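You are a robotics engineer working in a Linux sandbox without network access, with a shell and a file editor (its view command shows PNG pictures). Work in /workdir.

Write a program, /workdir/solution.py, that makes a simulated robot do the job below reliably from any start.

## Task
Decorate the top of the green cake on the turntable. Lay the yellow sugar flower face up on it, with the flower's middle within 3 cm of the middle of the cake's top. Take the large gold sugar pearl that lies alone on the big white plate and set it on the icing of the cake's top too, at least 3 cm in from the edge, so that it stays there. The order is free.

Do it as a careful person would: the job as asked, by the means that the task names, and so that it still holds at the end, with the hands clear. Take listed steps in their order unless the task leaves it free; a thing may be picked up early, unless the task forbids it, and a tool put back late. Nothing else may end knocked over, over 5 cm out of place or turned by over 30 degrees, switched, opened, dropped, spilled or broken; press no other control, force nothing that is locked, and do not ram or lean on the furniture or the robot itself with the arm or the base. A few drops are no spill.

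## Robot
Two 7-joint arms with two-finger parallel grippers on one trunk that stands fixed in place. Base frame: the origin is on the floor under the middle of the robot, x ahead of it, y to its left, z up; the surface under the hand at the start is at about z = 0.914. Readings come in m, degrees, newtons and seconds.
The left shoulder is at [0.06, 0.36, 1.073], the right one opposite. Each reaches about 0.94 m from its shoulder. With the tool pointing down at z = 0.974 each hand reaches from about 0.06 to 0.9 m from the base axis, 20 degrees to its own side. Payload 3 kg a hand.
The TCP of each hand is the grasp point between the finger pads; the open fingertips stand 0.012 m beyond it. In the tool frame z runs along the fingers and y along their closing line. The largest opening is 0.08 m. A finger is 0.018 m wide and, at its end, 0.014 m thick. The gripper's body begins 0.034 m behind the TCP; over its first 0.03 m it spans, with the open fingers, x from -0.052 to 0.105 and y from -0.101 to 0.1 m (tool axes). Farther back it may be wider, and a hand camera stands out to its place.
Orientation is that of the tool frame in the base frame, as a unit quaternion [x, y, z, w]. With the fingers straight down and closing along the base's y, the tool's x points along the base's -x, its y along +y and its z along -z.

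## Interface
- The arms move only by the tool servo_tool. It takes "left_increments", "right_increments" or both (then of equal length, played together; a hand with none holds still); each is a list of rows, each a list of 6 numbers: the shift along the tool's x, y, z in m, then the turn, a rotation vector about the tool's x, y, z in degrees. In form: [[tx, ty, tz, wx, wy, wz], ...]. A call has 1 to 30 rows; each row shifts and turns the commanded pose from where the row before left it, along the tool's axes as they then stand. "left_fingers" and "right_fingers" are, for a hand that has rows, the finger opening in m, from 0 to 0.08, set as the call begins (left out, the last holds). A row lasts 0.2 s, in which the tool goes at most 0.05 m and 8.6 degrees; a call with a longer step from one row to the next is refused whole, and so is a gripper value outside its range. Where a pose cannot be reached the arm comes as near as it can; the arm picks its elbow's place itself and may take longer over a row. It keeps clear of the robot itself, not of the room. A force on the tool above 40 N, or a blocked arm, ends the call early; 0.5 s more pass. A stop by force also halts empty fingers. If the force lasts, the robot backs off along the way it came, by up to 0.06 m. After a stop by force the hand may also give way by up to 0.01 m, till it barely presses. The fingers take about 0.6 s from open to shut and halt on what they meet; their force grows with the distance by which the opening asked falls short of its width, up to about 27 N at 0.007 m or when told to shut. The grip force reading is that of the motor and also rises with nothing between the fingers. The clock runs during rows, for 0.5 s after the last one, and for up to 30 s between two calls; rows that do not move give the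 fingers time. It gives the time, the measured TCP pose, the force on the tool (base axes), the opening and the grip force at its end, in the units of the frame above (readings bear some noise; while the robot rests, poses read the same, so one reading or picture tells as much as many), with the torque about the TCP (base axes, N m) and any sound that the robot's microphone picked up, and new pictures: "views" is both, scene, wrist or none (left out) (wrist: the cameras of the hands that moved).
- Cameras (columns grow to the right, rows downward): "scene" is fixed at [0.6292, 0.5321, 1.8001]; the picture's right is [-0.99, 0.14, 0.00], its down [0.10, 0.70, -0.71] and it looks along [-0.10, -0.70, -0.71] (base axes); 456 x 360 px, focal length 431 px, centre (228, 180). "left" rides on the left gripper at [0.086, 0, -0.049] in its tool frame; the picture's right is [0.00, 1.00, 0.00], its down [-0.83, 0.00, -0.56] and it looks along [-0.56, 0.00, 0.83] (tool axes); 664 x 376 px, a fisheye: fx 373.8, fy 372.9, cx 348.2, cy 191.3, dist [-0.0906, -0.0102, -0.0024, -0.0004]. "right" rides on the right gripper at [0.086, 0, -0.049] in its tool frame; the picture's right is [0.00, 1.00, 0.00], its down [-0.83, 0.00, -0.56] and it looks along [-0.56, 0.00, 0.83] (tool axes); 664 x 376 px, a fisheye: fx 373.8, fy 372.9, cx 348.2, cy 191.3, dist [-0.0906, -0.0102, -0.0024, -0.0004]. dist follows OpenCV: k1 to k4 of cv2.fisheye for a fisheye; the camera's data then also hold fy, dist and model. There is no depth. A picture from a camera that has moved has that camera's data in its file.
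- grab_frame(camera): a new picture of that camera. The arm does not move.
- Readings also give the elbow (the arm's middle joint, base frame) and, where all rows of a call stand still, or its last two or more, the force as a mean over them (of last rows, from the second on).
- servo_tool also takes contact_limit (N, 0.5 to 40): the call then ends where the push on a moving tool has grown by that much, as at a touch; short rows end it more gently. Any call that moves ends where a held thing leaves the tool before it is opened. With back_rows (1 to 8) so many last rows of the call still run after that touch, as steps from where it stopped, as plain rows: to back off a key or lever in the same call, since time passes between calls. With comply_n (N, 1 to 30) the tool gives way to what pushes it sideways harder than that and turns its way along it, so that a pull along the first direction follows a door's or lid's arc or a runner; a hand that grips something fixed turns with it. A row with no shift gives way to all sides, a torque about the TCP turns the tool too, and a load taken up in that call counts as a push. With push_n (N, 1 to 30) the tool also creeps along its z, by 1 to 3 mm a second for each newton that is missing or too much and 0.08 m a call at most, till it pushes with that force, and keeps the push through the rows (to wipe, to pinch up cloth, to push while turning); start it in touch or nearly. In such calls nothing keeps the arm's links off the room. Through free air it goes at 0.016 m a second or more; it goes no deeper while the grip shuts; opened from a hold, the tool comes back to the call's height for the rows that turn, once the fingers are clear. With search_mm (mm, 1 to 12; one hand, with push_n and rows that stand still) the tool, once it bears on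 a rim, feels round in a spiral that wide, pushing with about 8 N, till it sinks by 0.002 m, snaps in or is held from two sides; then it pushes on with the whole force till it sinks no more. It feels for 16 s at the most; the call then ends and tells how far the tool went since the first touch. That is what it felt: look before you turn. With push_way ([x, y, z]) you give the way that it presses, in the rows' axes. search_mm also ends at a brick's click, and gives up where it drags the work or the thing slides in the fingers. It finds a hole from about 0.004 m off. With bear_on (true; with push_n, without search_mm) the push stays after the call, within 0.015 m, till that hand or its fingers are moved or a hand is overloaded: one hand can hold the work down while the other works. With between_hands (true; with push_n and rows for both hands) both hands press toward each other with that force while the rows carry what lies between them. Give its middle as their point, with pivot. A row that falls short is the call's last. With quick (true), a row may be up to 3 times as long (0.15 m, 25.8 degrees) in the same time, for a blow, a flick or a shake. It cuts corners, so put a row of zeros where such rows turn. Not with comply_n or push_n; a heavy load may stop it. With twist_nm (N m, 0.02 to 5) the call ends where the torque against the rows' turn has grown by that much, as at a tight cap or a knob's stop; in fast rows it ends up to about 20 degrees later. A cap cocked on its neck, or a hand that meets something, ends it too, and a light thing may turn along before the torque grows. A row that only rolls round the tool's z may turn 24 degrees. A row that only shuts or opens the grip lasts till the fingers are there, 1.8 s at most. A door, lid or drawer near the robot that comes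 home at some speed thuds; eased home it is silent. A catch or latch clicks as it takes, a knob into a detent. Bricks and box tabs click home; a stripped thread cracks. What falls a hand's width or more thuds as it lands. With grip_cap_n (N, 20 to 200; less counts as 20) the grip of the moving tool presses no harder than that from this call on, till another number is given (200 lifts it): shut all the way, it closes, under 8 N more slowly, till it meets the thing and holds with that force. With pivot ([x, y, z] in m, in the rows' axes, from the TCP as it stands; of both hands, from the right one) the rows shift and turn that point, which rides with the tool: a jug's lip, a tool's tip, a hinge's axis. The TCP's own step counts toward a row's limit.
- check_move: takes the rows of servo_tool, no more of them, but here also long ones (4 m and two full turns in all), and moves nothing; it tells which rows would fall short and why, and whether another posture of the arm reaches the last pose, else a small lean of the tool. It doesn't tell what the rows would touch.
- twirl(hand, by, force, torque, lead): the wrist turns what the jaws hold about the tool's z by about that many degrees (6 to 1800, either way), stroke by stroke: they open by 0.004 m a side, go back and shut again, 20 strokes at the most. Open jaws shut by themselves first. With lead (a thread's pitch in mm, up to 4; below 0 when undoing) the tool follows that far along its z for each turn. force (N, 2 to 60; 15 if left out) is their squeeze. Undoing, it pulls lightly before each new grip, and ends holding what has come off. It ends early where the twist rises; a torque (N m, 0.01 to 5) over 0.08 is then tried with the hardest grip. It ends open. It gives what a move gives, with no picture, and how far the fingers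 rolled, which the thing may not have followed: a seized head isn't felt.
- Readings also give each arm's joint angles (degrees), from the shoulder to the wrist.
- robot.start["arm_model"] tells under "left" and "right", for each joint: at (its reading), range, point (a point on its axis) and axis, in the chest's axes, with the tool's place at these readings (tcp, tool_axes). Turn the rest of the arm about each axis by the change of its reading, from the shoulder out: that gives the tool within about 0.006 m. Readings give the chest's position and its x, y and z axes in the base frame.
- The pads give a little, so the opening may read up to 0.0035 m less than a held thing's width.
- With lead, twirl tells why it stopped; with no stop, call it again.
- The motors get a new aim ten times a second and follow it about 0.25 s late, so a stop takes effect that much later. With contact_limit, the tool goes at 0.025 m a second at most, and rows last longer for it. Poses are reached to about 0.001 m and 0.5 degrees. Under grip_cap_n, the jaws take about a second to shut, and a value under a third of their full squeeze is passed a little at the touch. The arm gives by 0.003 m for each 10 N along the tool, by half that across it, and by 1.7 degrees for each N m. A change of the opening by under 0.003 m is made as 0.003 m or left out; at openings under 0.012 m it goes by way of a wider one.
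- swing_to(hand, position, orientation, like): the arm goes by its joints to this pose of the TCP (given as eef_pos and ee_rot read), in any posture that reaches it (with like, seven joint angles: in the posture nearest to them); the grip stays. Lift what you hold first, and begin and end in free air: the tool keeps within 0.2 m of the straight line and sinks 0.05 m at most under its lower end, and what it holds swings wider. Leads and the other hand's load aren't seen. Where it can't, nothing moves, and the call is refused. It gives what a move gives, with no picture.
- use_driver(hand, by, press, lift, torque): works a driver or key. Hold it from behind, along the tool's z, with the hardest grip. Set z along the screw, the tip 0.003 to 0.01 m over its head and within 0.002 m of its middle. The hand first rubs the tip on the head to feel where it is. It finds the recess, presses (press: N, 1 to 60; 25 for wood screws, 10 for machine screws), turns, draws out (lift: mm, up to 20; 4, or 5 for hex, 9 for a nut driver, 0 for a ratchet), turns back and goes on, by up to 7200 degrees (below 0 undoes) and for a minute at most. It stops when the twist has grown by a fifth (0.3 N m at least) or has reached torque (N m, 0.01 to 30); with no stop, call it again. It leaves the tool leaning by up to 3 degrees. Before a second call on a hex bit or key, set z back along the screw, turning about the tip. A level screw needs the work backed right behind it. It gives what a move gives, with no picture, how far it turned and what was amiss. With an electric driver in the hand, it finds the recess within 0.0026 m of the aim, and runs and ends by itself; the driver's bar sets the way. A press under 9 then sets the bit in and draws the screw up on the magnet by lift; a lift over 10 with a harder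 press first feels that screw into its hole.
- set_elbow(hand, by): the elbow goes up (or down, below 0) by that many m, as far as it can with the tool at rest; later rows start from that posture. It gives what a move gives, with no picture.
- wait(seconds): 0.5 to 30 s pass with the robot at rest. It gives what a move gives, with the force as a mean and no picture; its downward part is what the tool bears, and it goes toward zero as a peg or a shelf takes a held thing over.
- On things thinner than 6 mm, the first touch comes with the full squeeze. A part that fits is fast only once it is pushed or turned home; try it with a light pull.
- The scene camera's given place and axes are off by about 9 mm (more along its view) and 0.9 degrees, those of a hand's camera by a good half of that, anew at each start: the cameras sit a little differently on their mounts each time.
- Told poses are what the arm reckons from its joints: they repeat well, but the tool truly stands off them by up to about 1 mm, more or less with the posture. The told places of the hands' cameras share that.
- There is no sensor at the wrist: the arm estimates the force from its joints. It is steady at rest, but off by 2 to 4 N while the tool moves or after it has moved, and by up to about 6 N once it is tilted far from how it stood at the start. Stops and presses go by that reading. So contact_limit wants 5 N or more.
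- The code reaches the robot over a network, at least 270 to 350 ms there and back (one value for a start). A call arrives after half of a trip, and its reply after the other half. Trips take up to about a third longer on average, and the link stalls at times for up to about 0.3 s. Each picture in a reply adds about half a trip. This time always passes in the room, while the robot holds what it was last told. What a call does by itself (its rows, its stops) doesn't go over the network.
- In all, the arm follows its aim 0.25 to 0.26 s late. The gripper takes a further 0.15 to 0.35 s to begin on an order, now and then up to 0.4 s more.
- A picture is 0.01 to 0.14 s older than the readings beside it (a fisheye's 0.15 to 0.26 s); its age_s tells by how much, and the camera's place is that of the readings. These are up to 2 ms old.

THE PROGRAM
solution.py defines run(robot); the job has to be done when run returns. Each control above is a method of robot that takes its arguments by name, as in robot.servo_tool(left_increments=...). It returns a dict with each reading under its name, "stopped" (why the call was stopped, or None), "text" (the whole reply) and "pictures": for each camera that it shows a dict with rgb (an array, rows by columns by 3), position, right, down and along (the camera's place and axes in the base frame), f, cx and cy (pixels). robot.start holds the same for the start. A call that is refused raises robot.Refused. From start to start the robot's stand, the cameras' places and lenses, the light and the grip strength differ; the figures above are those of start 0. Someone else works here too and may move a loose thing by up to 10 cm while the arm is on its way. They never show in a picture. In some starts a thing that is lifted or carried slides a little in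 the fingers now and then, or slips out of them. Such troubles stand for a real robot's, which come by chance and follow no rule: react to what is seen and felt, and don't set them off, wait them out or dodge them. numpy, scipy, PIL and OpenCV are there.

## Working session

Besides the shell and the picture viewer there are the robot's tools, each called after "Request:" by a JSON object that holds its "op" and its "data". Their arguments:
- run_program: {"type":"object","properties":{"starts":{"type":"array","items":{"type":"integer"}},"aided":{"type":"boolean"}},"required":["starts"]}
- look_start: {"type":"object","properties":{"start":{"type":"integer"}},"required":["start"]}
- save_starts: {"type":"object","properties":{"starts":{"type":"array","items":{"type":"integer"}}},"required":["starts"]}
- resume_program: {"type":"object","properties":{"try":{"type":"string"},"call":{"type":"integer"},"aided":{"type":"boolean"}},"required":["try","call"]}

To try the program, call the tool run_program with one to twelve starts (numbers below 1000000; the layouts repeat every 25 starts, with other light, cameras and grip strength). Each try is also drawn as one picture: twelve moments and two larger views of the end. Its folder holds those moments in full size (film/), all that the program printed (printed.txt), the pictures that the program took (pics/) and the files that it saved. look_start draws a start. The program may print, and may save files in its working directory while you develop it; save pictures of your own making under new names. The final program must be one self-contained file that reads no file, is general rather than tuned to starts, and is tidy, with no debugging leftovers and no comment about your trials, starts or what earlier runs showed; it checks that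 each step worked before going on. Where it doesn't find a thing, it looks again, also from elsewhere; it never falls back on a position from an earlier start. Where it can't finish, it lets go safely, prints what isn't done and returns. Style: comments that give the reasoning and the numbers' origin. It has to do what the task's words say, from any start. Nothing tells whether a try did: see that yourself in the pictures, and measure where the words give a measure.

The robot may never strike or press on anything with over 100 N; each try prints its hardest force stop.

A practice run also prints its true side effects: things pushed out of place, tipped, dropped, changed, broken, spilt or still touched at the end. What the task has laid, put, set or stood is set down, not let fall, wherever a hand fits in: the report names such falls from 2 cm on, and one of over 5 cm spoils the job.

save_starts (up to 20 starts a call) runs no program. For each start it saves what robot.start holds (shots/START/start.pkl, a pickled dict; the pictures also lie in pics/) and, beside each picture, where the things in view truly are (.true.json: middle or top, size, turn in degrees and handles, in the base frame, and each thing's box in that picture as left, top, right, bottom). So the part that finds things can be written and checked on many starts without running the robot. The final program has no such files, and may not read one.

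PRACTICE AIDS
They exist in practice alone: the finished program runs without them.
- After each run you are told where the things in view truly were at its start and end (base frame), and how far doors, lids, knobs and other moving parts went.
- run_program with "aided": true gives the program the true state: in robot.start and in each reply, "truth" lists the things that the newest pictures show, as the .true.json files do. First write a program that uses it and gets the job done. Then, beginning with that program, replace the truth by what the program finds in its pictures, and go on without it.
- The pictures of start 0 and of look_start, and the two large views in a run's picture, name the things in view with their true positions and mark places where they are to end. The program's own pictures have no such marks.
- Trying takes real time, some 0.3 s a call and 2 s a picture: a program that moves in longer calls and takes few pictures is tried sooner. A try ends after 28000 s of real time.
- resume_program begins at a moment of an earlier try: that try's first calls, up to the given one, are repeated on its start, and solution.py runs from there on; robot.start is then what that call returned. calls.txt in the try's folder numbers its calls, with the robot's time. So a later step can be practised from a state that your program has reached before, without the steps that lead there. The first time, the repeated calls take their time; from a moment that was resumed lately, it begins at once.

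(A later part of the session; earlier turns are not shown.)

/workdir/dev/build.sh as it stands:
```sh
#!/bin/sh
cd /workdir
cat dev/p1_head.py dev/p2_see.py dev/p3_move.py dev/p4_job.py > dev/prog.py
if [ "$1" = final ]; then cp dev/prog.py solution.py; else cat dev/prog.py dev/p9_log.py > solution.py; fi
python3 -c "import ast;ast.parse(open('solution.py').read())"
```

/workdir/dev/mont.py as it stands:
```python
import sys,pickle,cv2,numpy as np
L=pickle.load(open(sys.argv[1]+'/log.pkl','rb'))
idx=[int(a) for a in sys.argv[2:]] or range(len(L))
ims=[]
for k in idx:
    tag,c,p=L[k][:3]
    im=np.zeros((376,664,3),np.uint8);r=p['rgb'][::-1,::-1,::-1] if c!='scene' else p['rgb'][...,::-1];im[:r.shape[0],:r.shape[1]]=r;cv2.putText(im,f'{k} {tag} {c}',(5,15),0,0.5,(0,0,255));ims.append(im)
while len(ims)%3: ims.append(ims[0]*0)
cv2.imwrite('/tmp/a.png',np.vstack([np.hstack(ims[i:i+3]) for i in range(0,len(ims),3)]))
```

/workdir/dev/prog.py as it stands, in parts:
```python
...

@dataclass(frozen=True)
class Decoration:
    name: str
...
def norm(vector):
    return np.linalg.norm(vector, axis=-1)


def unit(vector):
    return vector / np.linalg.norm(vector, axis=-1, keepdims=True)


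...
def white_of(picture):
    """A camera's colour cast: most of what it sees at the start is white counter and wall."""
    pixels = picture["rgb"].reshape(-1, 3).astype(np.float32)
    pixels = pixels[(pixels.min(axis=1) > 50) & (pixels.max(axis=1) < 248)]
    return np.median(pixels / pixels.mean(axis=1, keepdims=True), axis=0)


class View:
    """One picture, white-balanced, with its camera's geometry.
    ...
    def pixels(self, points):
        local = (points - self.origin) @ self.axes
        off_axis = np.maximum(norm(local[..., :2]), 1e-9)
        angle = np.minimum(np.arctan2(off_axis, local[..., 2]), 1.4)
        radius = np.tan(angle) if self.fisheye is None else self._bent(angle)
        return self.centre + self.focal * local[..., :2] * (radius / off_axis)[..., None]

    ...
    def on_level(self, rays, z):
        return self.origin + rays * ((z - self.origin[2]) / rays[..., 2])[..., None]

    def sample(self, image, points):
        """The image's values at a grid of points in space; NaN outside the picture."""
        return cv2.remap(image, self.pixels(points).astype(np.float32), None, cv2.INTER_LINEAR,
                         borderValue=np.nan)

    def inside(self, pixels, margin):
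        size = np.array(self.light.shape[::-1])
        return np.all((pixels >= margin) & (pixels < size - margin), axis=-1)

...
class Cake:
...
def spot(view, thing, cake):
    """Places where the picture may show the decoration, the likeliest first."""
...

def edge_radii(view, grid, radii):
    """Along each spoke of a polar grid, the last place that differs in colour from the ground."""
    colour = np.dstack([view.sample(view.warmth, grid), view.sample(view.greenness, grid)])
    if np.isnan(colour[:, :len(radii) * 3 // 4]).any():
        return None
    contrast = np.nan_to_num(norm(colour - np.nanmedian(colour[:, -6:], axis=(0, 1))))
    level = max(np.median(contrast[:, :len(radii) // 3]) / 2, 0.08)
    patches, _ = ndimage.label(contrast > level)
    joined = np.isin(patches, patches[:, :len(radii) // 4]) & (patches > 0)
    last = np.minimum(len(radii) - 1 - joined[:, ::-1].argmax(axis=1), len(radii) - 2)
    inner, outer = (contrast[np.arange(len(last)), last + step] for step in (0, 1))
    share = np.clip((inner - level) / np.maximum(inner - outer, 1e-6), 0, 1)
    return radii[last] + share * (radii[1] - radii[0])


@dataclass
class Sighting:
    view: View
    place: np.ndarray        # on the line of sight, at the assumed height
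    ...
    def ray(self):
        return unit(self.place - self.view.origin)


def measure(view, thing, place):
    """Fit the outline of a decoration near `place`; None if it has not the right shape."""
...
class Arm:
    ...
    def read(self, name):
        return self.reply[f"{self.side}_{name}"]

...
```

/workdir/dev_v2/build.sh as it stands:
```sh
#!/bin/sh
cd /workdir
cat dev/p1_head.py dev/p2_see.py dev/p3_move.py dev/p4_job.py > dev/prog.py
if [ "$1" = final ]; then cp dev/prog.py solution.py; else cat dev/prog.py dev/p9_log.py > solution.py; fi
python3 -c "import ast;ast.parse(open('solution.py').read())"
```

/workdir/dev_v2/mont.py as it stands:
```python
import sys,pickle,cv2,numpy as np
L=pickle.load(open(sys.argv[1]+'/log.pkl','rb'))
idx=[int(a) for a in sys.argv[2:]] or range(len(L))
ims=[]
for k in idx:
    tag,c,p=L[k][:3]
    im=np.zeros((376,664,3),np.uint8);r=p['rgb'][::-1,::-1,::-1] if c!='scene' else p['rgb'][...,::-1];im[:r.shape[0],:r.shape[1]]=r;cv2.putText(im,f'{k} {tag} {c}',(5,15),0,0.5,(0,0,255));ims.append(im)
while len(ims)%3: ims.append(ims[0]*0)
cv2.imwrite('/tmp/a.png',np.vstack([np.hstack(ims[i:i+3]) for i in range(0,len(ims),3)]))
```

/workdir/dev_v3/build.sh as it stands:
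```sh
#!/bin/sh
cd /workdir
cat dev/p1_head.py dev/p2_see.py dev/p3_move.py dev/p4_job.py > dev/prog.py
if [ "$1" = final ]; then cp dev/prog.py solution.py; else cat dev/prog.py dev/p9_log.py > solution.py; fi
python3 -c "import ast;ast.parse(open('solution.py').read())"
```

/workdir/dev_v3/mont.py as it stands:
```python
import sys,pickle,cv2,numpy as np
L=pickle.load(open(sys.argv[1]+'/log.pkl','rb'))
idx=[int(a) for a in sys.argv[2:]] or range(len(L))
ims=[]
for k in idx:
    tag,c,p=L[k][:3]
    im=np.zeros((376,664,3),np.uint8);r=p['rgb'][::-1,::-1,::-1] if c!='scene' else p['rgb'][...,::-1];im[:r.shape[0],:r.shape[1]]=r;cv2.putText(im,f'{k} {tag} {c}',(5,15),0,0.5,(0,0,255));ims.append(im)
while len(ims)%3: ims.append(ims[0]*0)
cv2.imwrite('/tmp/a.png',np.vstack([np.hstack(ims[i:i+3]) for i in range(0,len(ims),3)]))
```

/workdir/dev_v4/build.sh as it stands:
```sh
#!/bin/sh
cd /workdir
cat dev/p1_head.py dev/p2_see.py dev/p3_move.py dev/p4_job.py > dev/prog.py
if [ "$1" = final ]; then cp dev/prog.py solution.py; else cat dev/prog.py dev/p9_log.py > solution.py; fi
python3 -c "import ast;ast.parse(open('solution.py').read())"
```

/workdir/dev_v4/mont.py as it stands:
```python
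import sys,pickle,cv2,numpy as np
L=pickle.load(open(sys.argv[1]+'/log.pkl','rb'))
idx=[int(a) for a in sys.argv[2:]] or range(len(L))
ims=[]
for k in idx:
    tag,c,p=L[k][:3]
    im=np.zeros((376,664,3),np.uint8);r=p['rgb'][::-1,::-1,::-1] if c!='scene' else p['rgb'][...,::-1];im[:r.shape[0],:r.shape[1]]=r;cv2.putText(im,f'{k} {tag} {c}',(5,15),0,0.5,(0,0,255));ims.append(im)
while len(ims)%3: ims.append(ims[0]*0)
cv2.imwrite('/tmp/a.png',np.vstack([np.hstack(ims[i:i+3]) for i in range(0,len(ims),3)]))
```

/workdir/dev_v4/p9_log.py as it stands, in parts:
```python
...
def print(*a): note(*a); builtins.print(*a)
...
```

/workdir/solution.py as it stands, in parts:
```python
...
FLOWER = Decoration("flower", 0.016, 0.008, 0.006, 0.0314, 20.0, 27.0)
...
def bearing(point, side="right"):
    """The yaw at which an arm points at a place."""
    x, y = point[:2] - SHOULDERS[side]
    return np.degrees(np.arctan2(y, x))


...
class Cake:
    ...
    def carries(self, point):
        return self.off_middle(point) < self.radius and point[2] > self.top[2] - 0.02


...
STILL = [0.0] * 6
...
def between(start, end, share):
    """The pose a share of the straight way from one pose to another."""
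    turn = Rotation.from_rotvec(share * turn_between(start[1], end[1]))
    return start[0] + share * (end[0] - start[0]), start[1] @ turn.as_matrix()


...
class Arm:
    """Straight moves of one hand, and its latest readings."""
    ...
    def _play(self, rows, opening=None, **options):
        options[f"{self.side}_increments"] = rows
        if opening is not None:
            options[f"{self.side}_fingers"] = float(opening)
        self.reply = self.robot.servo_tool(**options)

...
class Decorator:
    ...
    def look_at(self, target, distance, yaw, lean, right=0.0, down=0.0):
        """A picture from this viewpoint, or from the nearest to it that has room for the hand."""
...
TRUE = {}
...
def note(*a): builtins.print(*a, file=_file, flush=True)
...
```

```bash
cd /workdir && python3 dev/mont.py runs/020_start2 13 16 17 && cp /tmp/a.png /tmp/b.png && python3 dev/mont.py runs/020_start20 26 27 29 && python3 -c "
import cv2,numpy as np
cv2.imwrite('/tmp/a.png',np.vstack([cv2.imread('/tmp/b.png'),cv2.imread('/tmp/a.png')]))"; sed -n 156,178p runs/020_start20/log.txt | cut -c1-150
```

```text
   .151 r t=182.8 [0.4937, -0.1005, 0.929] F=[-1.4, 1.6, 1.8] w=0.0315 g=0.4   
pinch flower 0.0314 [1.2, 1.1, 1.2, 0.4]
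   .152 r t=184.8 [0.4769, -0.1121, 0.9853] F=[-1.0, 1.2, 2.3] w=0.0315 g=0.6   [ 32 -10  -1 151   5  19  -9]
   .153 r t=187.4 [0.4762, -0.1125, 1.2172] F=[-2.1, 1.1, 1.4] w=0.0315 g=0.1  ['heard: thud'] [ 32 -25  -2 129   1  56  -6]
   .154 r t=189.4 [0.5907, -0.1479, 1.2356] F=[-1.5, 2.1, 3.2] w=0.0315 g=0.2   [ 20 -12   4 116 -12  52  30]
   pic 24 right
   TRUTH yellow sugar flower ([0.536, -0.28, 0.919], -172.0, 11)
Setback: the flower is not between the fingers.
   pic 25 right
   .157 r t=194.1 [0.5904, -0.1478, 1.2359] F=[-1.6, 1.8, 3.8] w=0.0315 g=0.1   
   .158 r t=195.7 [0.5904, -0.1477, 1.2369] F=[-1.4, 0.9, 3.0] w=0.0405 g=0.1 0.04  
   .159 r t=196.7 [0.5904, -0.1477, 1.2369] F=[-1.4, 1.0, 3.1] w=0.0405 g=0.0   
   .160 r t=198.8 [0.5676, -0.1473, 1.2811] F=[-0.7, 0.5, 1.6] w=0.0405 g=0.2   [ 21 -16   5 114 -12  58  29]
   .162 r t=200.9 [0.4819, -0.1479, 1.2153] F=[-1.5, 2.0, -0.5] w=0.0405 g=0.0   [ 23 -16   3 115   1  81  26]
   pic 26 right
   .165 r t=203.9 [0.5103, -0.2864, 1.036] F=[-0.7, 0.4, 0.3] w=0.0405 g=0.1   [ 17 -13  -7 139  -2  55   2]
   pic 27 right
   .168 r t=206.0 [0.5604, -0.2786, 0.9739] F=[0.7, 3.0, 0.7] w=0.0405 g=0.0   
   pic 28 right
   .171 r t=209.1 [0.5295, -0.2761, 0.9659] F=[-1.8, 0.5, 1.2] w=0.0525 g=0.0 0.052000000000000005  [ 12  -8  -1 149 -30  25  64]
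   pic 29 right
Setback: the flower is no longer where it was.
   .173 r t=210.8 [0.5293, -0.2757, 0.9673] F=[-1.7, 0.8, 0.7] w=0.0525 g=0.1 0.0525  
```

View /tmp/a.png

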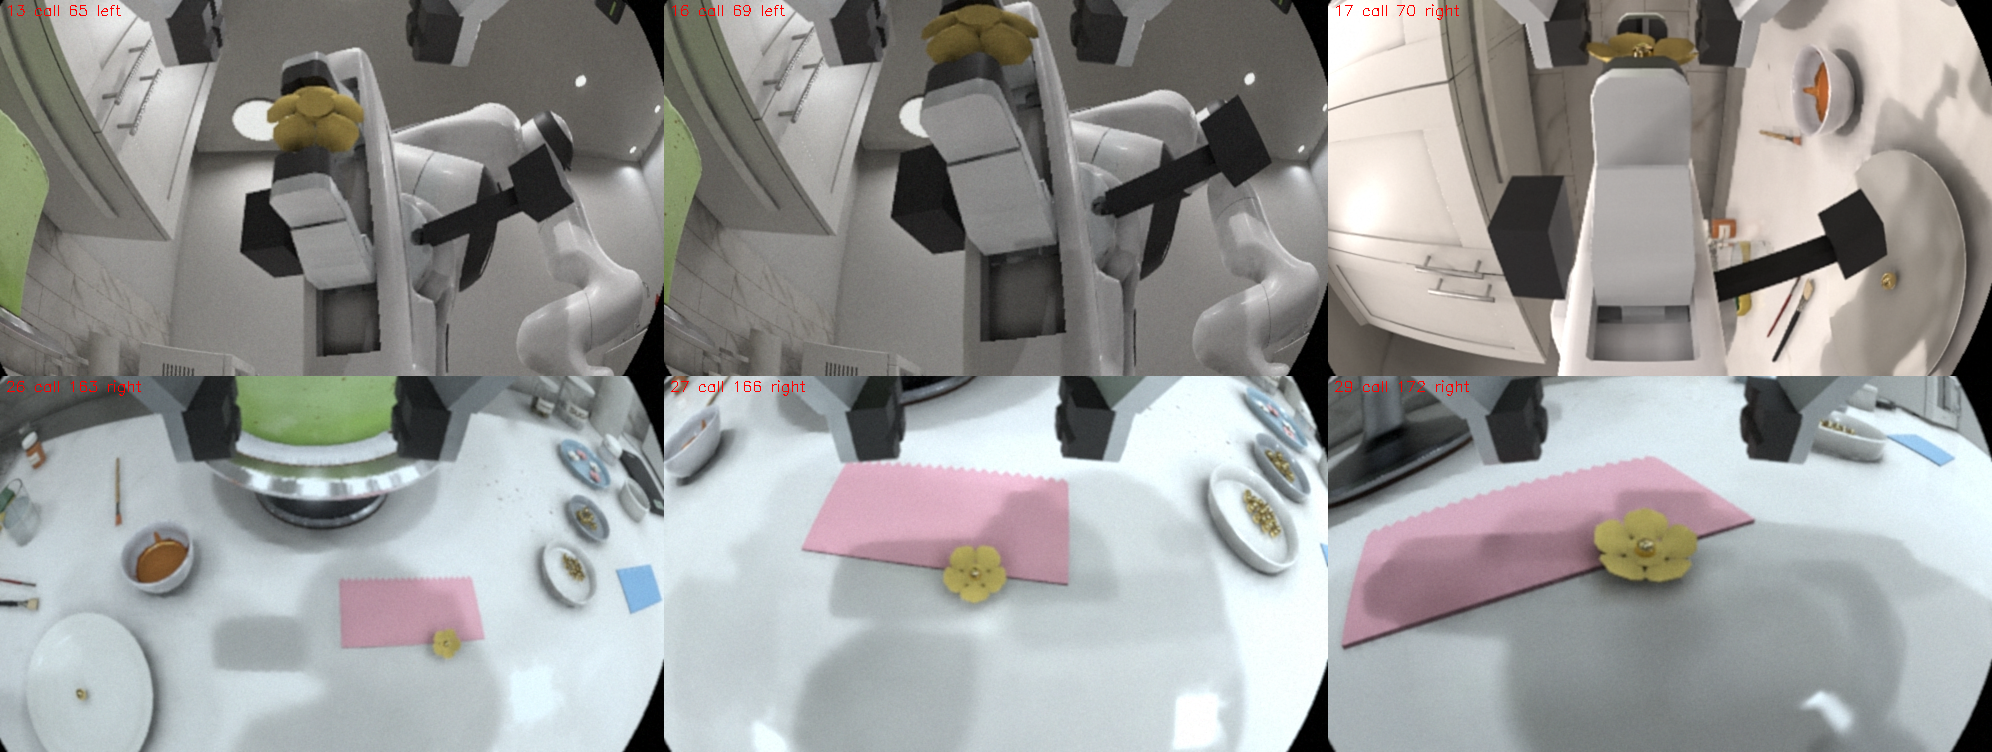

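```bash
cd /workdir && cp dev/prog.py /tmp/prog_old.py && python3 - <<'E'
p='dev/p2_see.py'; s=open(p).read()
a=s.index('def edge_radii('); b=s.index('@dataclass\nclass Sighting')
s=s[:a]+'''def edge_radii(view, grid, radii):
    """Along each spoke of a polar grid, where the middle's colour gives way to the ground's."""
    colour = np.dstack([view.sample(view.warmth, grid), view.sample(view.greenness, grid)])
    if np.isnan(colour[:, :len(radii) * 3 // 4]).any():
        return None
    ground = colour[:, -4:].mean(axis=1, keepdims=True)   # for each spoke: it may be patchy
    ground = np.where(np.isnan(ground), np.nanmedian(ground, axis=0), ground)
    contrast = np.median(colour[:, :len(radii) // 3], axis=(0, 1)) - ground
    share = np.nan_to_num(((colour - ground) * contrast).sum(axis=2)
                          / np.maximum(norm(contrast), 0.16) ** 2)
    patches, _ = ndimage.label(share > 0.5)
    joined = np.isin(patches, patches[:, :len(radii) // 4]) & (patches > 0)
    last = np.minimum(len(radii) - 1 - joined[:, ::-1].argmax(axis=1), len(radii) - 2)
    inner, outer = (share[np.arange(len(last)), last + step] for step in (0, 1))
    return radii[last] + radii[1] * np.clip((inner - 0.5) / np.maximum(inner - outer, 1e-6), 0, 1)


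'''+s[b:]
open(p,'w').write(s)
E
sh dev/build.sh
cat > dev/cmpmeasure.py <<'E'
import sys,pickle,glob,numpy as np,importlib.util,warnings
def load(p,n):
    sp=importlib.util.spec_from_file_location(n,p); m=importlib.util.module_from_spec(sp); sys.modules[n]=m; sp.loader.exec_module(m); return m
A=load('/tmp/prog_old.py','A'); B=load('dev/prog.py','B')
st={}
for r in sorted(sum((glob.glob(f'runs/{a}_*/log.pkl') for a in sys.argv[1:]),[])):
    L=pickle.load(open(r,'rb')); n=int(r.split('start')[1].split('/')[0])
    white=A.white_of(pickle.load(open(f'shots/{n}/start.pkl','rb'))['pictures']['right']) if n<25 else A.white_of(L[0][2])
    for i,(tag,c,p,d,t) in enumerate(L):
        if c!='right' or not t: continue
        v=B.View(p,white)
        for x in t:
            k={'yellow sugar flower':'FLOWER','large gold pearl':'PEARL'}.get(x['name'])
            if not k: continue
            cen=np.array(x['centre'])+[0,0,0.002*(k=='FLOWER')]; dist=np.linalg.norm(cen-v.origin); ray=B.unit(cen-v.origin)
            if not(0.12<dist<0.3) or ray[2]>-0.3 or not v.inside(v.pixels(cen),40) or np.linalg.norm(cen-d['right_eef_pos'])<0.025: continue
            sp=[q for q in B.spot(v,getattr(B,k),B.Cake(*(lambda t:(t,0.101,t))(np.array(next((y['top'] for y in t if y['name']=='cake top'),[0.81,-0.147,1.197]))))) if np.linalg.norm((q-cen)[:2])<0.025]
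            key=(k,'cake' if cen[2]>1.1 else 'low'); S=st.setdefault(key,dict(n=0,nospot=0,a=0,b=0,d=[],dr=[],dy=[])); S['n']+=1
            if not sp: S['nospot']+=1; print('nospot',r,i,k); continue
            q=v.on_level(B.unit(sp[0]-v.origin),cen[2])
            a=A.measure(v,getattr(A,k),q); b=B.measure(v,getattr(B,k),q)
            S['a']+=a is None; S['b']+=b is None
            if b is None: print('fail',r,i,k)
            if a and b: S['d'].append(np.linalg.norm(a.place-b.place)*1000); S['dr'].append((b.radius-a.radius)*1000); S['dy'].append(abs((a.petal_yaw-b.petal_yaw+36)%72-36))
for k,S in st.items(): print(k,{a:S[a] for a in('n','nospot','a','b')},np.percentile(S['d'],[50,95,100]).round(2),np.percentile(S['dr'],[0,50,100]).round(2),np.max(S['dy']).round(1))
E
python3 dev/cmpmeasure.py 014 019 020 2>&1 | tail -20
```

```text
nospot runs/014_start12/log.pkl 4 FLOWER
nospot runs/019_start12/log.pkl 4 FLOWER
('PEARL', 'low') {'n': 154, 'nospot': 0, 'a': 0, 'b': 0} [0.01 0.07 0.09] [-0.02 -0.    0.02] 0.0
('FLOWER', 'low') {'n': 145, 'nospot': 2, 'a': 17, 'b': 0} [0.04 3.7  4.16] [-4.37 -0.01  0.03] 24.4
('FLOWER', 'cake') {'n': 86, 'nospot': 0, 'a': 0, 'b': 0} [0.1  0.23 0.29] [-0.11 -0.03  0.02] 1.5
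('PEARL', 'cake') {'n': 64, 'nospot': 0, 'a': 0, 'b': 0} [0.17 0.27 0.31] [-0.28 -0.07 -0.  ] 0.0
```

```bash
cd /workdir && cat > /tmp/drop.py <<'E'

DROPS=3; WHO=FLOWER
_st=dict(n=0,stage=None,k=0)
_rng=np.random.default_rng()
_cc=Decorator.carry_to_cake
def _carry(self):
    _st['k']=0; _st['stage']=None
    if self.right.load.thing is WHO and _st['n']<DROPS: _st['stage']=_rng.choice([1,1,2,2,3]); _st['n']+=1
    try: _cc(self)
    finally: _st['stage']=None
Decorator.carry_to_cake=_carry
_mv=Arm.move
def _move(self,position,axes=None,speed=0.22,opening=None):
    _st['k']+=1
    if _st['stage']==_st['k']:
        _st['stage']=None; axes=self.axes if axes is None else axes
        u=_rng.uniform(0.1,0.8); p,a=between((self.position,self.axes),(position,axes),u)
        note('DROP',_st['k'],p)
        _mv(self,p,a,speed); g=self.load.thing.grip
        try: _mv(self,position,axes,speed,g+0.004)
        finally: self._play([STILL],g)
        return
    _mv(self,position,axes,speed,opening)
Arm.move=_move
E
cat > /tmp/truthface.py <<'E'

def face_up(s):
    return TRUE['yellow sugar flower']['tilt']<90
_pk=Decorator.pick
def _pick(self,thing,far):
    if not self.cake.carries(far.place) and _st['n']:
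        try: self.look_at(far.place,0.125,bearing(far.place),-15)
        except NoRoom: pass
    return _pk(self,thing,far)
Decorator.pick=_pick
E
cat > /tmp/nopearl.py <<'E'

_br=Decorator.bring
def _bring(self,thing):
    if thing is FLOWER:
        _br(self,thing); raise SystemExit
Decorator.bring=_bring
_r3=run
def run(robot):
    try: _r3(robot)
    except SystemExit: pass
def print(*a): note(*a)
E
sh dev/build.sh; cat /tmp/drop.py /tmp/truthface.py /tmp/nopearl.py >> solution.py
cat > dev/story.py <<'E'
import sys,glob,re
for r in sorted(glob.glob(f'runs/{sys.argv[1]}_*/log.txt')):
    L=open(r).read().split('\n'); out=[]; seen=False
    for l in L:
        m=re.search(r'TRUTH (yel|lar).*?\(\[(.*?)\], (.*?), (.*?)\)',l)
        if m and seen and eval(m[2])[2]<1.207 and not(1.09<eval(m[2])[2]<1.15): out.append(f"{m[1][0]}({m[2].replace(' ','').replace('0.','.')}t{m[4]})")
        if l.startswith('cake'): seen=True
        if l.startswith('DROP'): out.append('DROP'+l[5])
        if l.startswith('pinch'): out.append('P%.0f:%.1f'%(1000*float(l.split()[2]),sum(eval(l[l.index('['):]))/4))
        if l.startswith('Setback'): out.append('<'+l[9:52].replace('the ','')+'>')
        if l.startswith('in_place'): out.append('@'+l.split(']')[1].split()[0])
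        if 'stopped in' in l and not l.startswith('Setback'): out.append('!'+l[l.index('hand):')+6:][:22])
        if l.startswith(('Done','Not done')): out.append(l[:20])
    o=[]
    for x in out:
        if not o or o[-1]!=x: o.append(x)
    print(r[9:-8],*o)
E
```

```text
(no output)
```

Request:
{"op": "run_program", "data": {"starts": [0,3,4,5,7,8,9,10], "aided": true}}

```text
start 0: the program ran to its end; ended at 298 s after 229 calls; force stops 0; side effects: flower was dropped, not set down; picture: runs/021_start0/film.png
truly, at the start (base frame, m): yellow sugar flower middle [0.54, -0.1, 0.918], turned -90.0 degrees; cake top top [0.835, -0.147, 1.197], turned -90.0 degrees; large gold pearl middle [0.51, 0.11, 0.927], turned -90.0 degrees
truly, at the end (base frame, m): yellow sugar flower middle [0.71, -0.175, 0.918], turned -61.0 degrees; cake top top [0.835, -0.147, 1.197], turned -90.0 degrees; large gold pearl middle [0.51, 0.11, 0.927], turned -90.0 degrees
truly, parts that move: wide black brush bristles turns from 0 (shut) to 55 (open) degrees: 0.4 at the start, 0.4 to 0.4 on the way, 0.4 at the end; wooden paint brush bristles turns from 0 (shut) to 55 (open) degrees: 0.3 at the start, 0.3 to 0.3 on the way, 0.3 at the end; turntable platter turns from 0 (shut) to 360 (open) degrees: 0 at the start, 0 to 0 on the way, 0 at the end; top tool cabinet drawer slides from 0 (shut) to 475 (open) mm: 0 at the start, 0 to 0 on the way, 0 at the end; fine red brush bristles turns from 0 (shut) to 55 (open) degrees: 0.3 at the start, 0.3 to 0.3 on the way, 0.3 at the end; third wall cupboard cupboard door turns from 0 (shut) to 94 (open) degrees: 0 at the start, 0 to 0 on the way, 0 at the end

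start 3: the program ran to its end; ended at 242 s after 183 calls; force stops 0; side effects: flower was dropped, not set down; picture: runs/021_start3/film.png
truly, at the start (base frame, m): yellow sugar flower middle [0.54, -0.1, 0.918], turned -90.0 degrees; cake top top [0.835, -0.146, 1.197], turned -90.0 degrees; large gold pearl middle [0.51, 0.11, 0.927], turned -90.0 degrees
truly, at the end (base frame, m): yellow sugar flower middle [0.823, -0.145, 1.201], turned -90.0 degrees; cake top top [0.835, -0.146, 1.197], turned -90.0 degrees; large gold pearl middle [0.51, 0.11, 0.927], turned -90.0 degrees; green cake middle [0.835, -0.146, 1.122], turned -90.0 degrees; cake board middle [0.832, -0.149, 1.045], turned -90.0 degrees; turntable platter middle [0.831, -0.155, 1.037], turned to 0.1 degrees (shut 0.0, open 360.0); cake turntable middle [0.831, -0.155, 0.968], turned -90.0 degrees; third wall cupboard cupboard door middle [0.83, -0.138, 1.746], turned to 0.0 degrees (shut 0.0, open 94.0); small paint bowl middle [0.678, 0.03, 0.937], turned -90.0 degrees; pink icing comb middle [0.63, -0.25, 0.915], turned -90.0 degrees
truly, parts that move: wide black brush bristles turns from 0 (shut) to 55 (open) degrees: 0.4 at the start, 0.4 to 0.4 on the way, 0.4 at the end; wooden paint brush bristles turns from 0 (shut) to 55 (open) degrees: 0.3 at the start, 0.3 to 0.3 on the way, 0.3 at the end; turntable platter turns from 0 (shut) to 360 (open) degrees: 0 at the start, 0 to 0.1 on the way, 0.1 at the end; fine red brush bristles turns from 0 (shut) to 55 (open) degrees: 0.3 at the start, 0.3 to 0.3 on the way, 0.3 at the end; top tool cabinet drawer slides from 0 (shut) to 475 (open) mm: 0 at the start, 0 to 0 on the way, 0 at the end; third wall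 cupboard cupboard door turns from 0 (shut) to 94 (open) degrees: 0 at the start, 0 to 0 on the way, 0 at the end

start 4: the program ran to its end; ended at 252 s after 204 calls; force stops 0; side effects: flower was dropped, not set down; picture: runs/021_start4/film.png
truly, at the start (base frame, m): yellow sugar flower middle [0.49, -0.1, 0.918], turned -90.0 degrees; cake top top [0.785, -0.146, 1.197], turned -90.0 degrees
truly, at the end (base frame, m): yellow sugar flower middle [0.773, -0.144, 1.201], turned -126.0 degrees; cake top top [0.785, -0.146, 1.197], turned -90.0 degrees; green cake middle [0.785, -0.146, 1.122], turned -90.0 degrees; cake board middle [0.782, -0.149, 1.045], turned -90.0 degrees; turntable platter middle [0.781, -0.155, 1.037], turned to 0.2 degrees (shut 0.0, open 360.0); cake turntable middle [0.781, -0.155, 0.968], turned -90.0 degrees; third wall cupboard cupboard door middle [0.78, -0.138, 1.746], turned to 0.0 degrees (shut 0.0, open 94.0); small paint bowl middle [0.628, 0.03, 0.937], turned -90.0 degrees; pink icing comb middle [0.579, -0.246, 0.915], turned -90.0 degrees
truly, parts that move: wide black brush bristles turns from 0 (shut) to 55 (open) degrees: 0.4 at the start, 0.4 to 0.4 on the way, 0.4 at the end; turntable platter turns from 0 (shut) to 360 (open) degrees: 0 at the start, 0 to 0.2 on the way, 0.2 at the end; wooden paint brush bristles turns from 0 (shut) to 55 (open) degrees: 0.3 at the start, 0.3 to 0.3 on the way, 0.3 at the end; fine red brush bristles turns from 0 (shut) to 55 (open) degrees: 0.3 at the start, 0.3 to 0.3 on the way, 0.3 at the end; top tool cabinet drawer slides from 0 (shut) to 475 (open) mm: 0 at the start, 0 to 0 on the way, 0 at the end; third wall cupboard cupboard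 door turns from 0 (shut) to 94 (open) degrees: 0 at the start, 0 to 0 on the way, 0 at the end

start 5: the program ran to its end; ended at 520 s after 413 calls; force stops 0; side effects: flower was dropped, not set down; yellow sugar flower was let fall 17 cm into its place; picture: runs/021_start5/film.png
truly, at the start (base frame, m): yellow sugar flower middle [0.49, -0.15, 0.918], turned -90.0 degrees; cake top top [0.785, -0.196, 1.197], turned -90.0 degrees; large gold pearl middle [0.46, 0.06, 0.927], turned -90.0 degrees
truly, at the end (base frame, m): yellow sugar flower middle [0.666, -0.194, 1.05], turned -87.0 degrees; cake top top [0.786, -0.197, 1.197], turned -92.0 degrees; large gold pearl middle [0.46, 0.06, 0.927], turned -90.0 degrees
truly, parts that move: wide black brush bristles turns from 0 (shut) to 55 (open) degrees: 0.4 at the start, 0.4 to 0.4 on the way, 0.4 at the end; wooden paint brush bristles turns from 0 (shut) to 55 (open) degrees: 0.3 at the start, 0.3 to 0.3 on the way, 0.3 at the end; turntable platter turns from 0 (shut) to 360 (open) degrees: 0 at the start, -2.2 to 0 on the way, -2.2 at the end; top tool cabinet drawer slides from 0 (shut) to 475 (open) mm: 0 at the start, 0 to 0 on the way, 0 at the end; fine red brush bristles turns from 0 (shut) to 55 (open) degrees: 0.3 at the start, 0.3 to 0.3 on the way, 0.3 at the end; third wall cupboard cupboard door turns from 0 (shut) to 94 (open) degrees: 0 at the start, 0 to 0 on the way, 0 at the end

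start 7: the program ran to its end; ended at 240 s after 202 calls; force stops 0; side effects: flower tipped; flower was dropped, not set down; yellow sugar flower was let fall 30 cm into its place; picture: runs/021_start7/film.png
truly, at the start (base frame, m): yellow sugar flower middle [0.49, -0.1, 0.918], turned -90.0 degrees; cake top top [0.785, -0.147, 1.197], turned -90.0 degrees; large gold pearl middle [0.46, 0.11, 0.927], turned -90.0 degrees
truly, at the end (base frame, m): yellow sugar flower middle [0.68, -0.213, 0.918], turned -126.0 degrees; cake top top [0.785, -0.147, 1.197], turned -90.0 degrees
truly, parts that move: wide black brush bristles turns from 0 (shut) to 55 (open) degrees: 0.4 at the start, 0.4 to 0.4 on the way, 0.4 at the end; turntable platter turns from 0 (shut) to 360 (open) degrees: 0 at the start, 0 to 0 on the way, 0 at the end; wooden paint brush bristles turns from 0 (shut) to 55 (open) degrees: 0.3 at the start, 0.3 to 0.3 on the way, 0.3 at the end; fine red brush bristles turns from 0 (shut) to 55 (open) degrees: 0.3 at the start, 0.3 to 0.3 on the way, 0.3 at the end; top tool cabinet drawer slides from 0 (shut) to 475 (open) mm: 0 at the start, 0 to 0 on the way, 0 at the end; third wall cupboard cupboard door turns from 0 (shut) to 94 (open) degrees: 0 at the start, 0 to 0 on the way, 0 at the end

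start 8: the program ran to its end; ended at 243 s after 190 calls; force stops 0; side effects: flower was dropped, not set down; picture: runs/021_start8/film.png
truly, at the start (base frame, m): yellow sugar flower middle [0.49, -0.1, 0.918], turned -90.0 degrees; cake top top [0.785, -0.146, 1.197], turned -90.0 degrees
truly, at the end (base frame, m): yellow sugar flower middle [0.772, -0.146, 1.201], turned -126.0 degrees; cake top top [0.785, -0.146, 1.197], turned -90.0 degrees; green cake middle [0.785, -0.146, 1.122], turned -90.0 degrees; cake board middle [0.782, -0.149, 1.045], turned -90.0 degrees; turntable platter middle [0.781, -0.155, 1.037], turned to -0.0 degrees (shut 0.0, open 360.0); cake turntable middle [0.781, -0.155, 0.968], turned -90.0 degrees; third wall cupboard cupboard door middle [0.78, -0.138, 1.746], turned to 0.0 degrees (shut 0.0, open 94.0); small paint bowl middle [0.628, 0.03, 0.937], turned -90.0 degrees; pink icing comb middle [0.578, -0.239, 0.915], turned -92.0 degrees
truly, parts that move: wide black brush bristles turns from 0 (shut) to 55 (open) degrees: 0.4 at the start, 0.4 to 0.4 on the way, 0.4 at the end; turntable platter turns from 0 (shut) to 360 (open) degrees: 0 at the start, 0 to 0 on the way, -0 at the end; wooden paint brush bristles turns from 0 (shut) to 55 (open) degrees: 0.3 at the start, 0.3 to 0.3 on the way, 0.3 at the end; fine red brush bristles turns from 0 (shut) to 55 (open) degrees: 0.3 at the start, 0.3 to 0.3 on the way, 0.3 at the end; top tool cabinet drawer slides from 0 (shut) to 475 (open) mm: 0 at the start, 0 to 0 on the way, 0 at the end; third wall cupboard cupboard door turns from 0 (shut) to 94 (open) degrees: 0 at the start, 0 to 0 on the way, 0 at the end

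start 9: the program ran to its end; ended at 823 s after 587 calls; force stops 0; side effects: flower tipped; flower was dropped, not set down; yellow sugar flower was let fall 42 cm into its place; picture: runs/021_start9/film.png
truly, at the start (base frame, m): yellow sugar flower middle [0.54, -0.1, 0.918], turned -90.0 degrees; cake top top [0.835, -0.146, 1.197], turned -90.0 degrees; large gold pearl middle [0.51, 0.11, 0.927], turned -90.0 degrees
truly, at the end (base frame, m): yellow sugar flower middle [0.604, -0.03, 0.918], turned 68.0 degrees; cake top top [0.835, -0.146, 1.197], turned -90.0 degrees
truly, parts that move: wide black brush bristles turns from 0 (shut) to 55 (open) degrees: 0.4 at the start, 0.4 to 0.4 on the way, 0.4 at the end; turntable platter turns from 0 (shut) to 360 (open) degrees: 0 at the start, 0 to 0 on the way, 0 at the end; wooden paint brush bristles turns from 0 (shut) to 55 (open) degrees: 0.3 at the start, 0.3 to 0.3 on the way, 0.3 at the end; fine red brush bristles turns from 0 (shut) to 55 (open) degrees: 0.3 at the start, 0.3 to 0.3 on the way, 0.3 at the end; top tool cabinet drawer slides from 0 (shut) to 475 (open) mm: 0 at the start, 0 to 0 on the way, 0 at the end; third wall cupboard cupboard door turns from 0 (shut) to 94 (open) degrees: 0 at the start, 0 to 0 on the way, 0 at the end; left base cupboard door turns from 0 (shut) to 108 (open) degrees: 0 at the start, 0 to 0 on the way, 0 at the end

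start 10: the program ran to its end; ended at 377 s after 292 calls; force stops 0; side effects: flower was dropped, not set down; picture: runs/021_start10/film.png
truly, at the start (base frame, m): yellow sugar flower middle [0.54, -0.15, 0.918], turned -90.0 degrees; cake top top [0.835, -0.197, 1.197], turned -90.0 degrees; large gold pearl middle [0.51, 0.06, 0.927], turned -90.0 degrees
truly, at the end (base frame, m): yellow sugar flower middle [0.823, -0.196, 1.201], turned 128.0 degrees; cake top top [0.835, -0.196, 1.197], turned -88.0 degrees; green cake middle [0.835, -0.196, 1.122], turned -88.0 degrees; cake board middle [0.832, -0.199, 1.045], turned -88.0 degrees; turntable platter middle [0.831, -0.205, 1.037], turned to 1.6 degrees (shut 0.0, open 360.0); cake turntable middle [0.831, -0.205, 0.968], turned -90.0 degrees; third wall cupboard cupboard door middle [0.83, -0.189, 1.746], turned to 0.0 degrees (shut 0.0, open 94.0); small paint bowl middle [0.678, -0.021, 0.937], turned -90.0 degrees; pink icing comb middle [0.63, -0.3, 0.915], turned -90.0 degrees
truly, parts that move: wide black brush bristles turns from 0 (shut) to 55 (open) degrees: 0.4 at the start, 0.4 to 0.4 on the way, 0.4 at the end; turntable platter turns from 0 (shut) to 360 (open) degrees: 0 at the start, 0 to 1.6 on the way, 1.6 at the end; wooden paint brush bristles turns from 0 (shut) to 55 (open) degrees: 0.3 at the start, 0.3 to 0.3 on the way, 0.3 at the end; top tool cabinet drawer slides from 0 (shut) to 475 (open) mm: 0 at the start, 0 to 0 on the way, 0 at the end; fine red brush bristles turns from 0 (shut) to 55 (open) degrees: 0.3 at the start, 0.3 to 0.3 on the way, 0.3 at the end; third wall cupboard cupboard door turns from 0 (shut) to 94 (open) degrees: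 0 at the start, 0 to 0 on the way, 0 at the end
```

```bash
cd /workdir && python3 dev/story.py 021 | sed 's/<flower is not between fingers.>/<lost>/g'
```

```text
start0 y(.537,-.012,.918t0) <flower is no longer where it was.> P31:1.2 DROP1 y(.534,-.033,.918t0) <lost> P31:1.0 DROP2 y(.71,-.175,.918t0) <lost> <hand cannot get at flower.> Not done: the pearl  Not done: the flower
start10 y(.573,-.082,.918t0) <flower is no longer where it was.> P31:1.1 DROP1 y(.554,-.081,.918t0) <lost> P31:0.6 DROP1 y(.536,-.07,.918t0) <lost> ! the force on the tool <hand met something on its way down.> l(.511,.002,.927t104) ! the force on the tool l(.531,.016,.927t29) P31:0.1 P30:0.1 P29:1.0 DROP1 y(.519,-.056,.918t0) <lost> ! the force on the tool <hand met something on its way down.> l(.532,.017,.927t29) P31:0.4 y(.551,-.109,.918t0) <lost> P31:0.3 P30:4.7 y(.823,-.196,1.201t3) @0.0118
start3 P31:1.1 DROP2 y(.58,-.124,.918t0) <lost> P31:0.6 DROP1 y(.56,-.124,.918t0) <lost> P31:3.6 DROP1 <grip on flower has gone.> y(.543,-.124,.918t0) P31:1.0 y(.823,-.145,1.201t0) @0.0103
start4 P31:1.4 DROP1 y(.476,-.112,.918t0) <lost> P31:0.8 DROP2 y(.547,-.137,.918t0) <lost> P31:0.1 P30:0.6 DROP3 y(.699,-.146,1.201t0) @0.0859 <flower does not lie as it should.> @0.0863 P31:0.0 P30:0.6 y(.773,-.144,1.201t0) @0.012
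start5 P31:1.1 DROP3 y(.666,-.194,1.05t0) <flower does not lie as it should.> <flower is not to be seen.> Not done: the pearl  Not done: the flower
start7 P31:1.1 DROP2 y(.68,-.213,.918t180) <lost> <hand cannot get at flower.> Not done: the pearl  Not done: the flower
start8 P31:1.1 DROP2 y(.589,-.149,.918t0) <lost> P31:0.5 DROP2 y(.589,-.146,.918t0) <lost> P31:3.2 DROP1 <grip on flower has gone.> y(.567,-.146,.918t0) P31:0.2 ! the held thing left t P30:16.1 y(.772,-.146,1.201t0) @0.0118
start9 y(.505,-.059,.918t0) <flower is no longer where it was.> P31:1.1 DROP1 y(.49,-.069,.918t0) <lost> P31:0.8 DROP2 y(.536,-.104,.918t0) <lost> P31:0.0 P30:0.0 P29:4.5 DROP3 <grip on flower has gone.> y(.589,-.151,.918t180) P31:0.2 P30:0.8 y(.59,-.149,.918t180) <hands did not meet over flower.> y(.59,-.149,.918t180) P31:0.5 y(.591,-.149,.918t180) <hands did not meet over flower.> P31:0.1 P30:0.1 P29:0.3 P28:0.3 <fingers missed flower.> y(.593,-.149,.918t180) P31:0.1 P30:0.0 P29:0.0 P28:0.1 <fingers missed flower.> y(.593,-.148,.918t180) P31:0.2 P30:0.4 y(.593,-.148,.918t180) <hands did not meet over flower.> P31:0.1 P30:0.3 P29:4.2 P31:1.2 <flower lay face down and has been turne> y(.604,-.03,.918t180) P31:1.4 <hands did not meet over flower.> P31:0.7 <hands did not meet over flower.> Not done: the pearl  Not done: the flower
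```

```bash
cd /workdir && grep -n -B6 -A6 "the force on the tool" runs/021_start10/log.txt | cut -c1-200 | sed -n 1,34p; echo; grep -n -B8 -A1 "hands did not meet" runs/021_start9/log.txt | cut -c1-190 | sed -n 1,11p
```

```text
116-   pic 25 right
117-   .119 r t=145.2 [0.5611, -0.0541, 0.9678] F=[-0.6, -1.3, 0.8] w=0.0396 g=0.0   
118-   pic 26 right
119-   .122 r t=148.2 [0.526, -0.0785, 0.9668] F=[0.1, -1.6, 0.3] w=0.0516 g=0.1 0.052000000000000005  [ 57   2 -25 140  13  18 -21]
120-   pic 27 right
121-flower far [ 0.536  -0.0697  0.92  ] 0.0154 near [ 0.5365 -0.0697  0.92  ] 0.0156 tri [ 0.536  -0.0699  0.9203] 0.0002 [ 41. 160.   0.]
122:   .124 r t=151.2 [0.5344, -0.0721, 0.9449] F=[1.1, -1.4, 3.5] w=0.0517 g=0.0  ['stopped in row 9 (right hand): the force on the tool changed by as muc'] [ 56   7 -23 139  20  16 -26]
123-Setback: the hand met something on its way down.
124-   .125 r t=152.5 [0.5335, -0.0726, 0.9447] F=[1.6, -1.2, 2.5] w=0.0517 g=0.1 0.0517  
125-   .126 r t=153.5 [0.5335, -0.0726, 0.9447] F=[1.4, -1.2, 2.4] w=0.0517 g=0.5   
126-   .127 r t=155.7 [0.5206, -0.0837, 0.9904] F=[-0.8, -1.4, -1.0] w=0.0516 g=0.1   [ 55  -2 -24 141   8  22 -18]
127-   .129 r t=158.3 [0.4273, -0.0694, 1.2145] F=[0.5, -0.4, -0.8] w=0.0516 g=0.1   [ 52 -17 -12 116  -4  81  42]
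128-   pic 28 right
--
131-   pic 29 right
132-   .135 r t=164.1 [0.5615, -0.0537, 0.9685] F=[0.4, -0.2, -0.1] w=0.0516 g=0.0   
133-   pic 30 right
134-   .138 r t=167.8 [0.5247, -0.0633, 0.9664] F=[0.9, -0.7, 0.4] w=0.0516 g=0.1 0.052000000000000005  [ 66   7 -30 131 -25  38  85]
135-   pic 31 right
136-flower far [ 0.5364 -0.0697  0.92  ] 0.0154 near [ 0.5357 -0.0691  0.92  ] 0.0157 tri [ 0.5366 -0.0696  0.9195] 0.0001 [-30. 160.  -0.]
137:   .140 r t=171.3 [0.5373, -0.0692, 0.9355] F=[0.8, -2.9, 0.6] w=0.0516 g=0.2  ['stopped in row 9 (right hand): the force on the tool changed by as muc'] [ 64  12 -30 130 -23  33  84]
138-   .141 r t=172.6 [0.5368, -0.0691, 0.9384] F=[0.0, -0.4, -0.6] w=0.0516 g=0.1   
139-   .142 r t=173.8 [0.5369, -0.0692, 0.9384] F=[-0.1, -0.5, -0.6] w=0.0516 g=0.0   
140-   .143 r t=175.1 [0.537, -0.0691, 0.9374] F=[-0.1, -1.0, -0.4] w=0.0516 g=0.1   
141-   .144 r t=176.3 [0.5367, -0.0692, 0.9363] F=[0.4, -1.0, 0.5] w=0.0516 g=0.1   
142-   .145 r t=177.5 [0.5367, -0.0692, 0.9363] F=[0.3, -1.0, 0.5] w=0.0516 g=0.1   
143-   .146 r t=178.7 [0.5367, -0.0692, 0.9357] F=[0.4, -1.6, 1.6] w=0.0516 g=0.1   
--
186-   pic 36 right
187-   .185 r t=233.7 [0.5426, -0.0402, 0.9685] F=[-1.3, -0.8, 1.3] w=0.0404 g=0.1   
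188-   pic 37 right
189-   .188 r t=236.8 [0.5116, -0.0676, 0.9656] F=[1.2, 0.3, 0.8] w=0.0524 g=0.1 0.052000000000000005  [ 69   2 -36 140  26  23 -48]
190-   pic 38 right
191-flower far [ 0.5185 -0.0557  0.92  ] 0.0155 near [ 0.519  -0.0552  0.92  ] 0.0159 tri [ 0.5184 -0.0559  0.9204] 0.0001 [ 59. 160.   0.]

208-   .202 r t=256.9 [0.4751, -0.0798, 1.1145] F=[3.1, -1.0, -0.7] w=0.0306 g=0.1   [ 31 -18   6 136 -14  46  45]
209-   .203 r t=260.4 [0.4746, -0.0103, 1.115] F=[3.1, 1.4, -0.5] w=0.0306 g=0.1   [ 98 -28 -64 144 127  38 -72]
210-   .204 l t=264.3 [0.4741, 0.1463, 1.1124] F=[-0.6, 1.8, 1.1] w=0.052 g=0.0 0.052000000000000005  [ 92 -83 -82 153  16  25 -96]
211-   .205 l t=266.6 [0.4762, 0.0382, 1.114] F=[-0.7, 0.8, 1.0] w=0.052 g=0.0   [113 -84 -82 149  17   7 -97]
212-   pic 37 left
213-   TRUTH yellow sugar flower ([0.59, -0.149, 0.918], -54.0, 180)
214-   pic 38 right
215-   pic 39 right
216:Setback: the hands did not meet over the flower.
217-   pic 40 right
--
```

View /workdir/runs/021_start10/film.png

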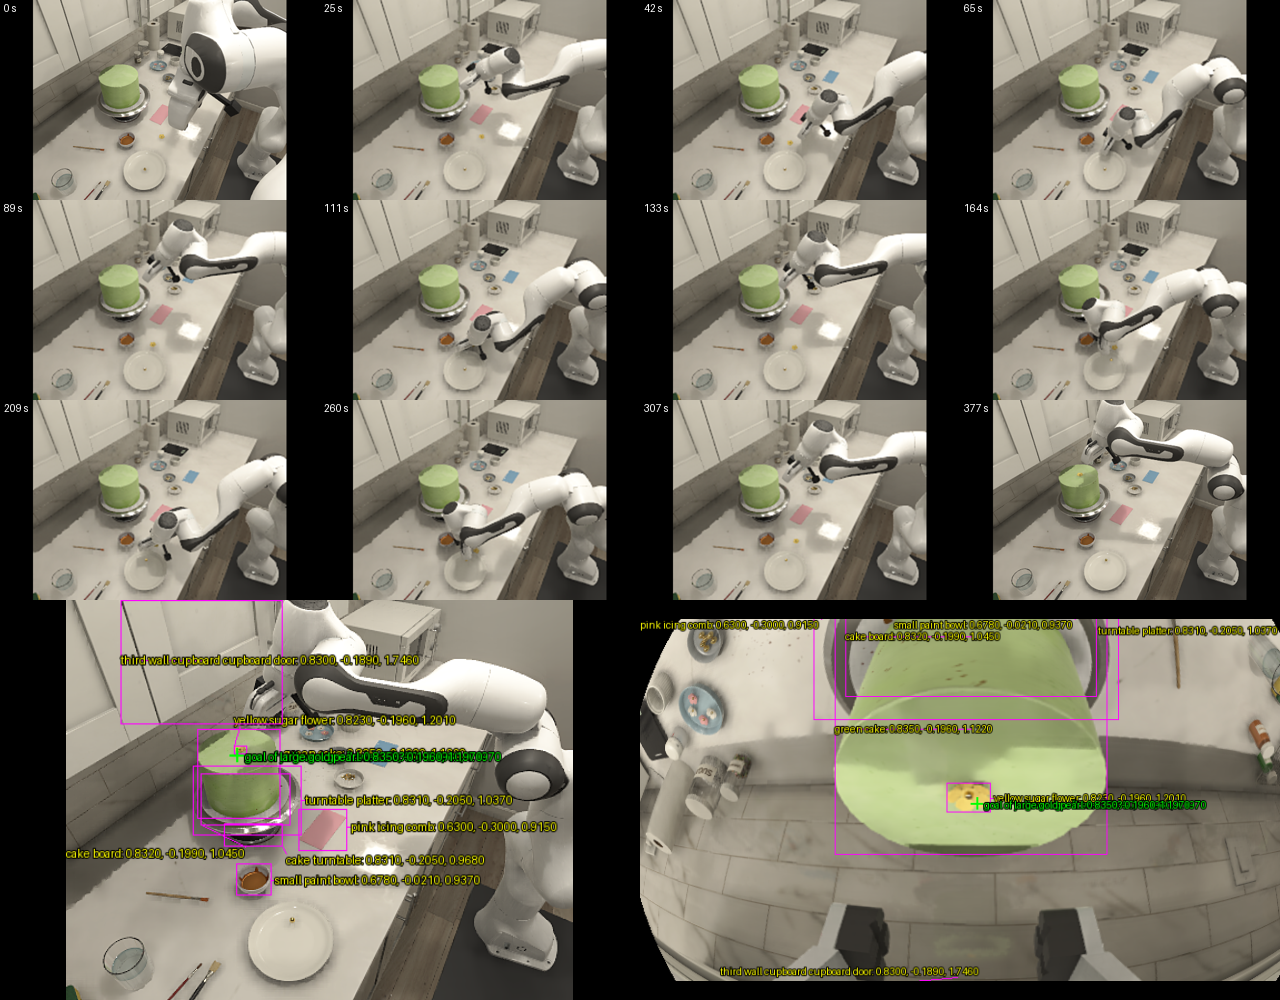

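```bash
cd /workdir && cat > dev/widths.py <<'E'
import glob,re,sys,numpy as np
for r in sorted(sum((glob.glob(f'runs/{a}_*/log.txt') for a in sys.argv[1:]),[])):
    L=open(r).read().split('\n'); out=[]; fy=None; gy=None
    for i,l in enumerate(L):
        m=re.search(r'TRUTH yel.*?\(\[(.*?)\], (.*?), (.*?)\)',l)
        if m: fy=float(m[2]); tilt=m[3]
        if l.startswith('flower far'): gy=float(l[l.rindex('[')+1:-1].split()[0]); phi=(gy+90-fy)%180; t=tilt
        if l.startswith('DROP'): out.append('|')
        if l.startswith('pinch flower') and gy is not None:
            g=np.mean(eval(l[l.index('['):])); w=float(re.search(r'w=([\d.]+)',L[i-1])[1])*1000
            if g>0.35: out.append(f"{'D' if t=='180' else ''}{L[i-1].split()[1] if ' l ' in L[i-1] else ''}{phi:.0f}:{w+g/3:.1f}({g:.1f})")
    print(r[5:-8],*out)
E
python3 dev/widths.py 019 020 021; python3 - <<'E'
import json,glob
f=sorted(glob.glob('/workdir/shots/*/**/*.true.json',recursive=True))
seen={}
for x in f:
    d=json.load(open(x)); d=d if isinstance(d,list) else d.get('things',d)
    for t in d: seen.setdefault(t['name'],t)
for k in ('side plate','cake board','turntable platter','cake turntable','pink icing comb'): print({a:b for a,b in seen.get(k,{}).items() if a!='box'})
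E
```

```text
019_start1 177:31.8(1.1)
019_start12 0:31.6(1.3)
019_start17 1:31.7(1.2) 174:30.6(4.1) 175:30.6(1.0)
019_start25 1:31.8(1.2)
019_start26 0:31.7(1.0) 160:31.7(0.8)
019_start27 1:31.9(1.2) 1:31.9(4.6)
019_start28 170:31.6(1.1)
019_start29 0:31.9(1.6)
019_start30 0:31.8(0.9)
019_start31 1:31.6(1.2)
019_start32 0:31.8(1.4)
019_start6 1:31.8(1.1)
020_start2 36:31.9(1.7) 36:31.8(0.8)
020_start20 35:31.9(1.1) 36:31.8(1.0)
020_start23 0:31.8(1.3) 0:31.9(0.7)
021_start0 72:31.9(1.2) | 35:32.0(1.0) |
021_start10 179:31.8(1.1) | 143:31.8(0.6) | 144:29.7(1.0) | 72:31.7(0.4) 144:31.4(4.7)
021_start3 1:31.8(1.1) | 1:31.8(0.6) | 0:31.6(3.6) | 0:31.9(1.0)
021_start4 36:31.9(1.4) | 36:32.1(0.8) | 35:30.7(0.6) | 36:30.7(0.6)
021_start5 179:32.0(1.1) |
021_start7 35:31.8(1.1) |
021_start8 36:32.1(1.1) | 36:31.9(0.5) | 36:31.5(3.2) | 36:33.2(16.1)
021_start9 36:31.6(1.1) | 36:31.9(0.8) | 36:29.9(4.5) | D143:31.1(0.8) D144:31.8(0.5) D108:30.9(0.4) D107:29.4(4.2) Dl107:31.8(1.2) D36:32.1(1.4) D36:31.8(0.7)
{'name': 'side plate', 'centre': [0.46, 0.06, 0.924], 'size': [0.2, 0.197, 0.02], 'yaw': -90.0, 'tilt': 0, 'foot_top_z': [0.914, 0.934]}
{}
{}
{}
{}
```

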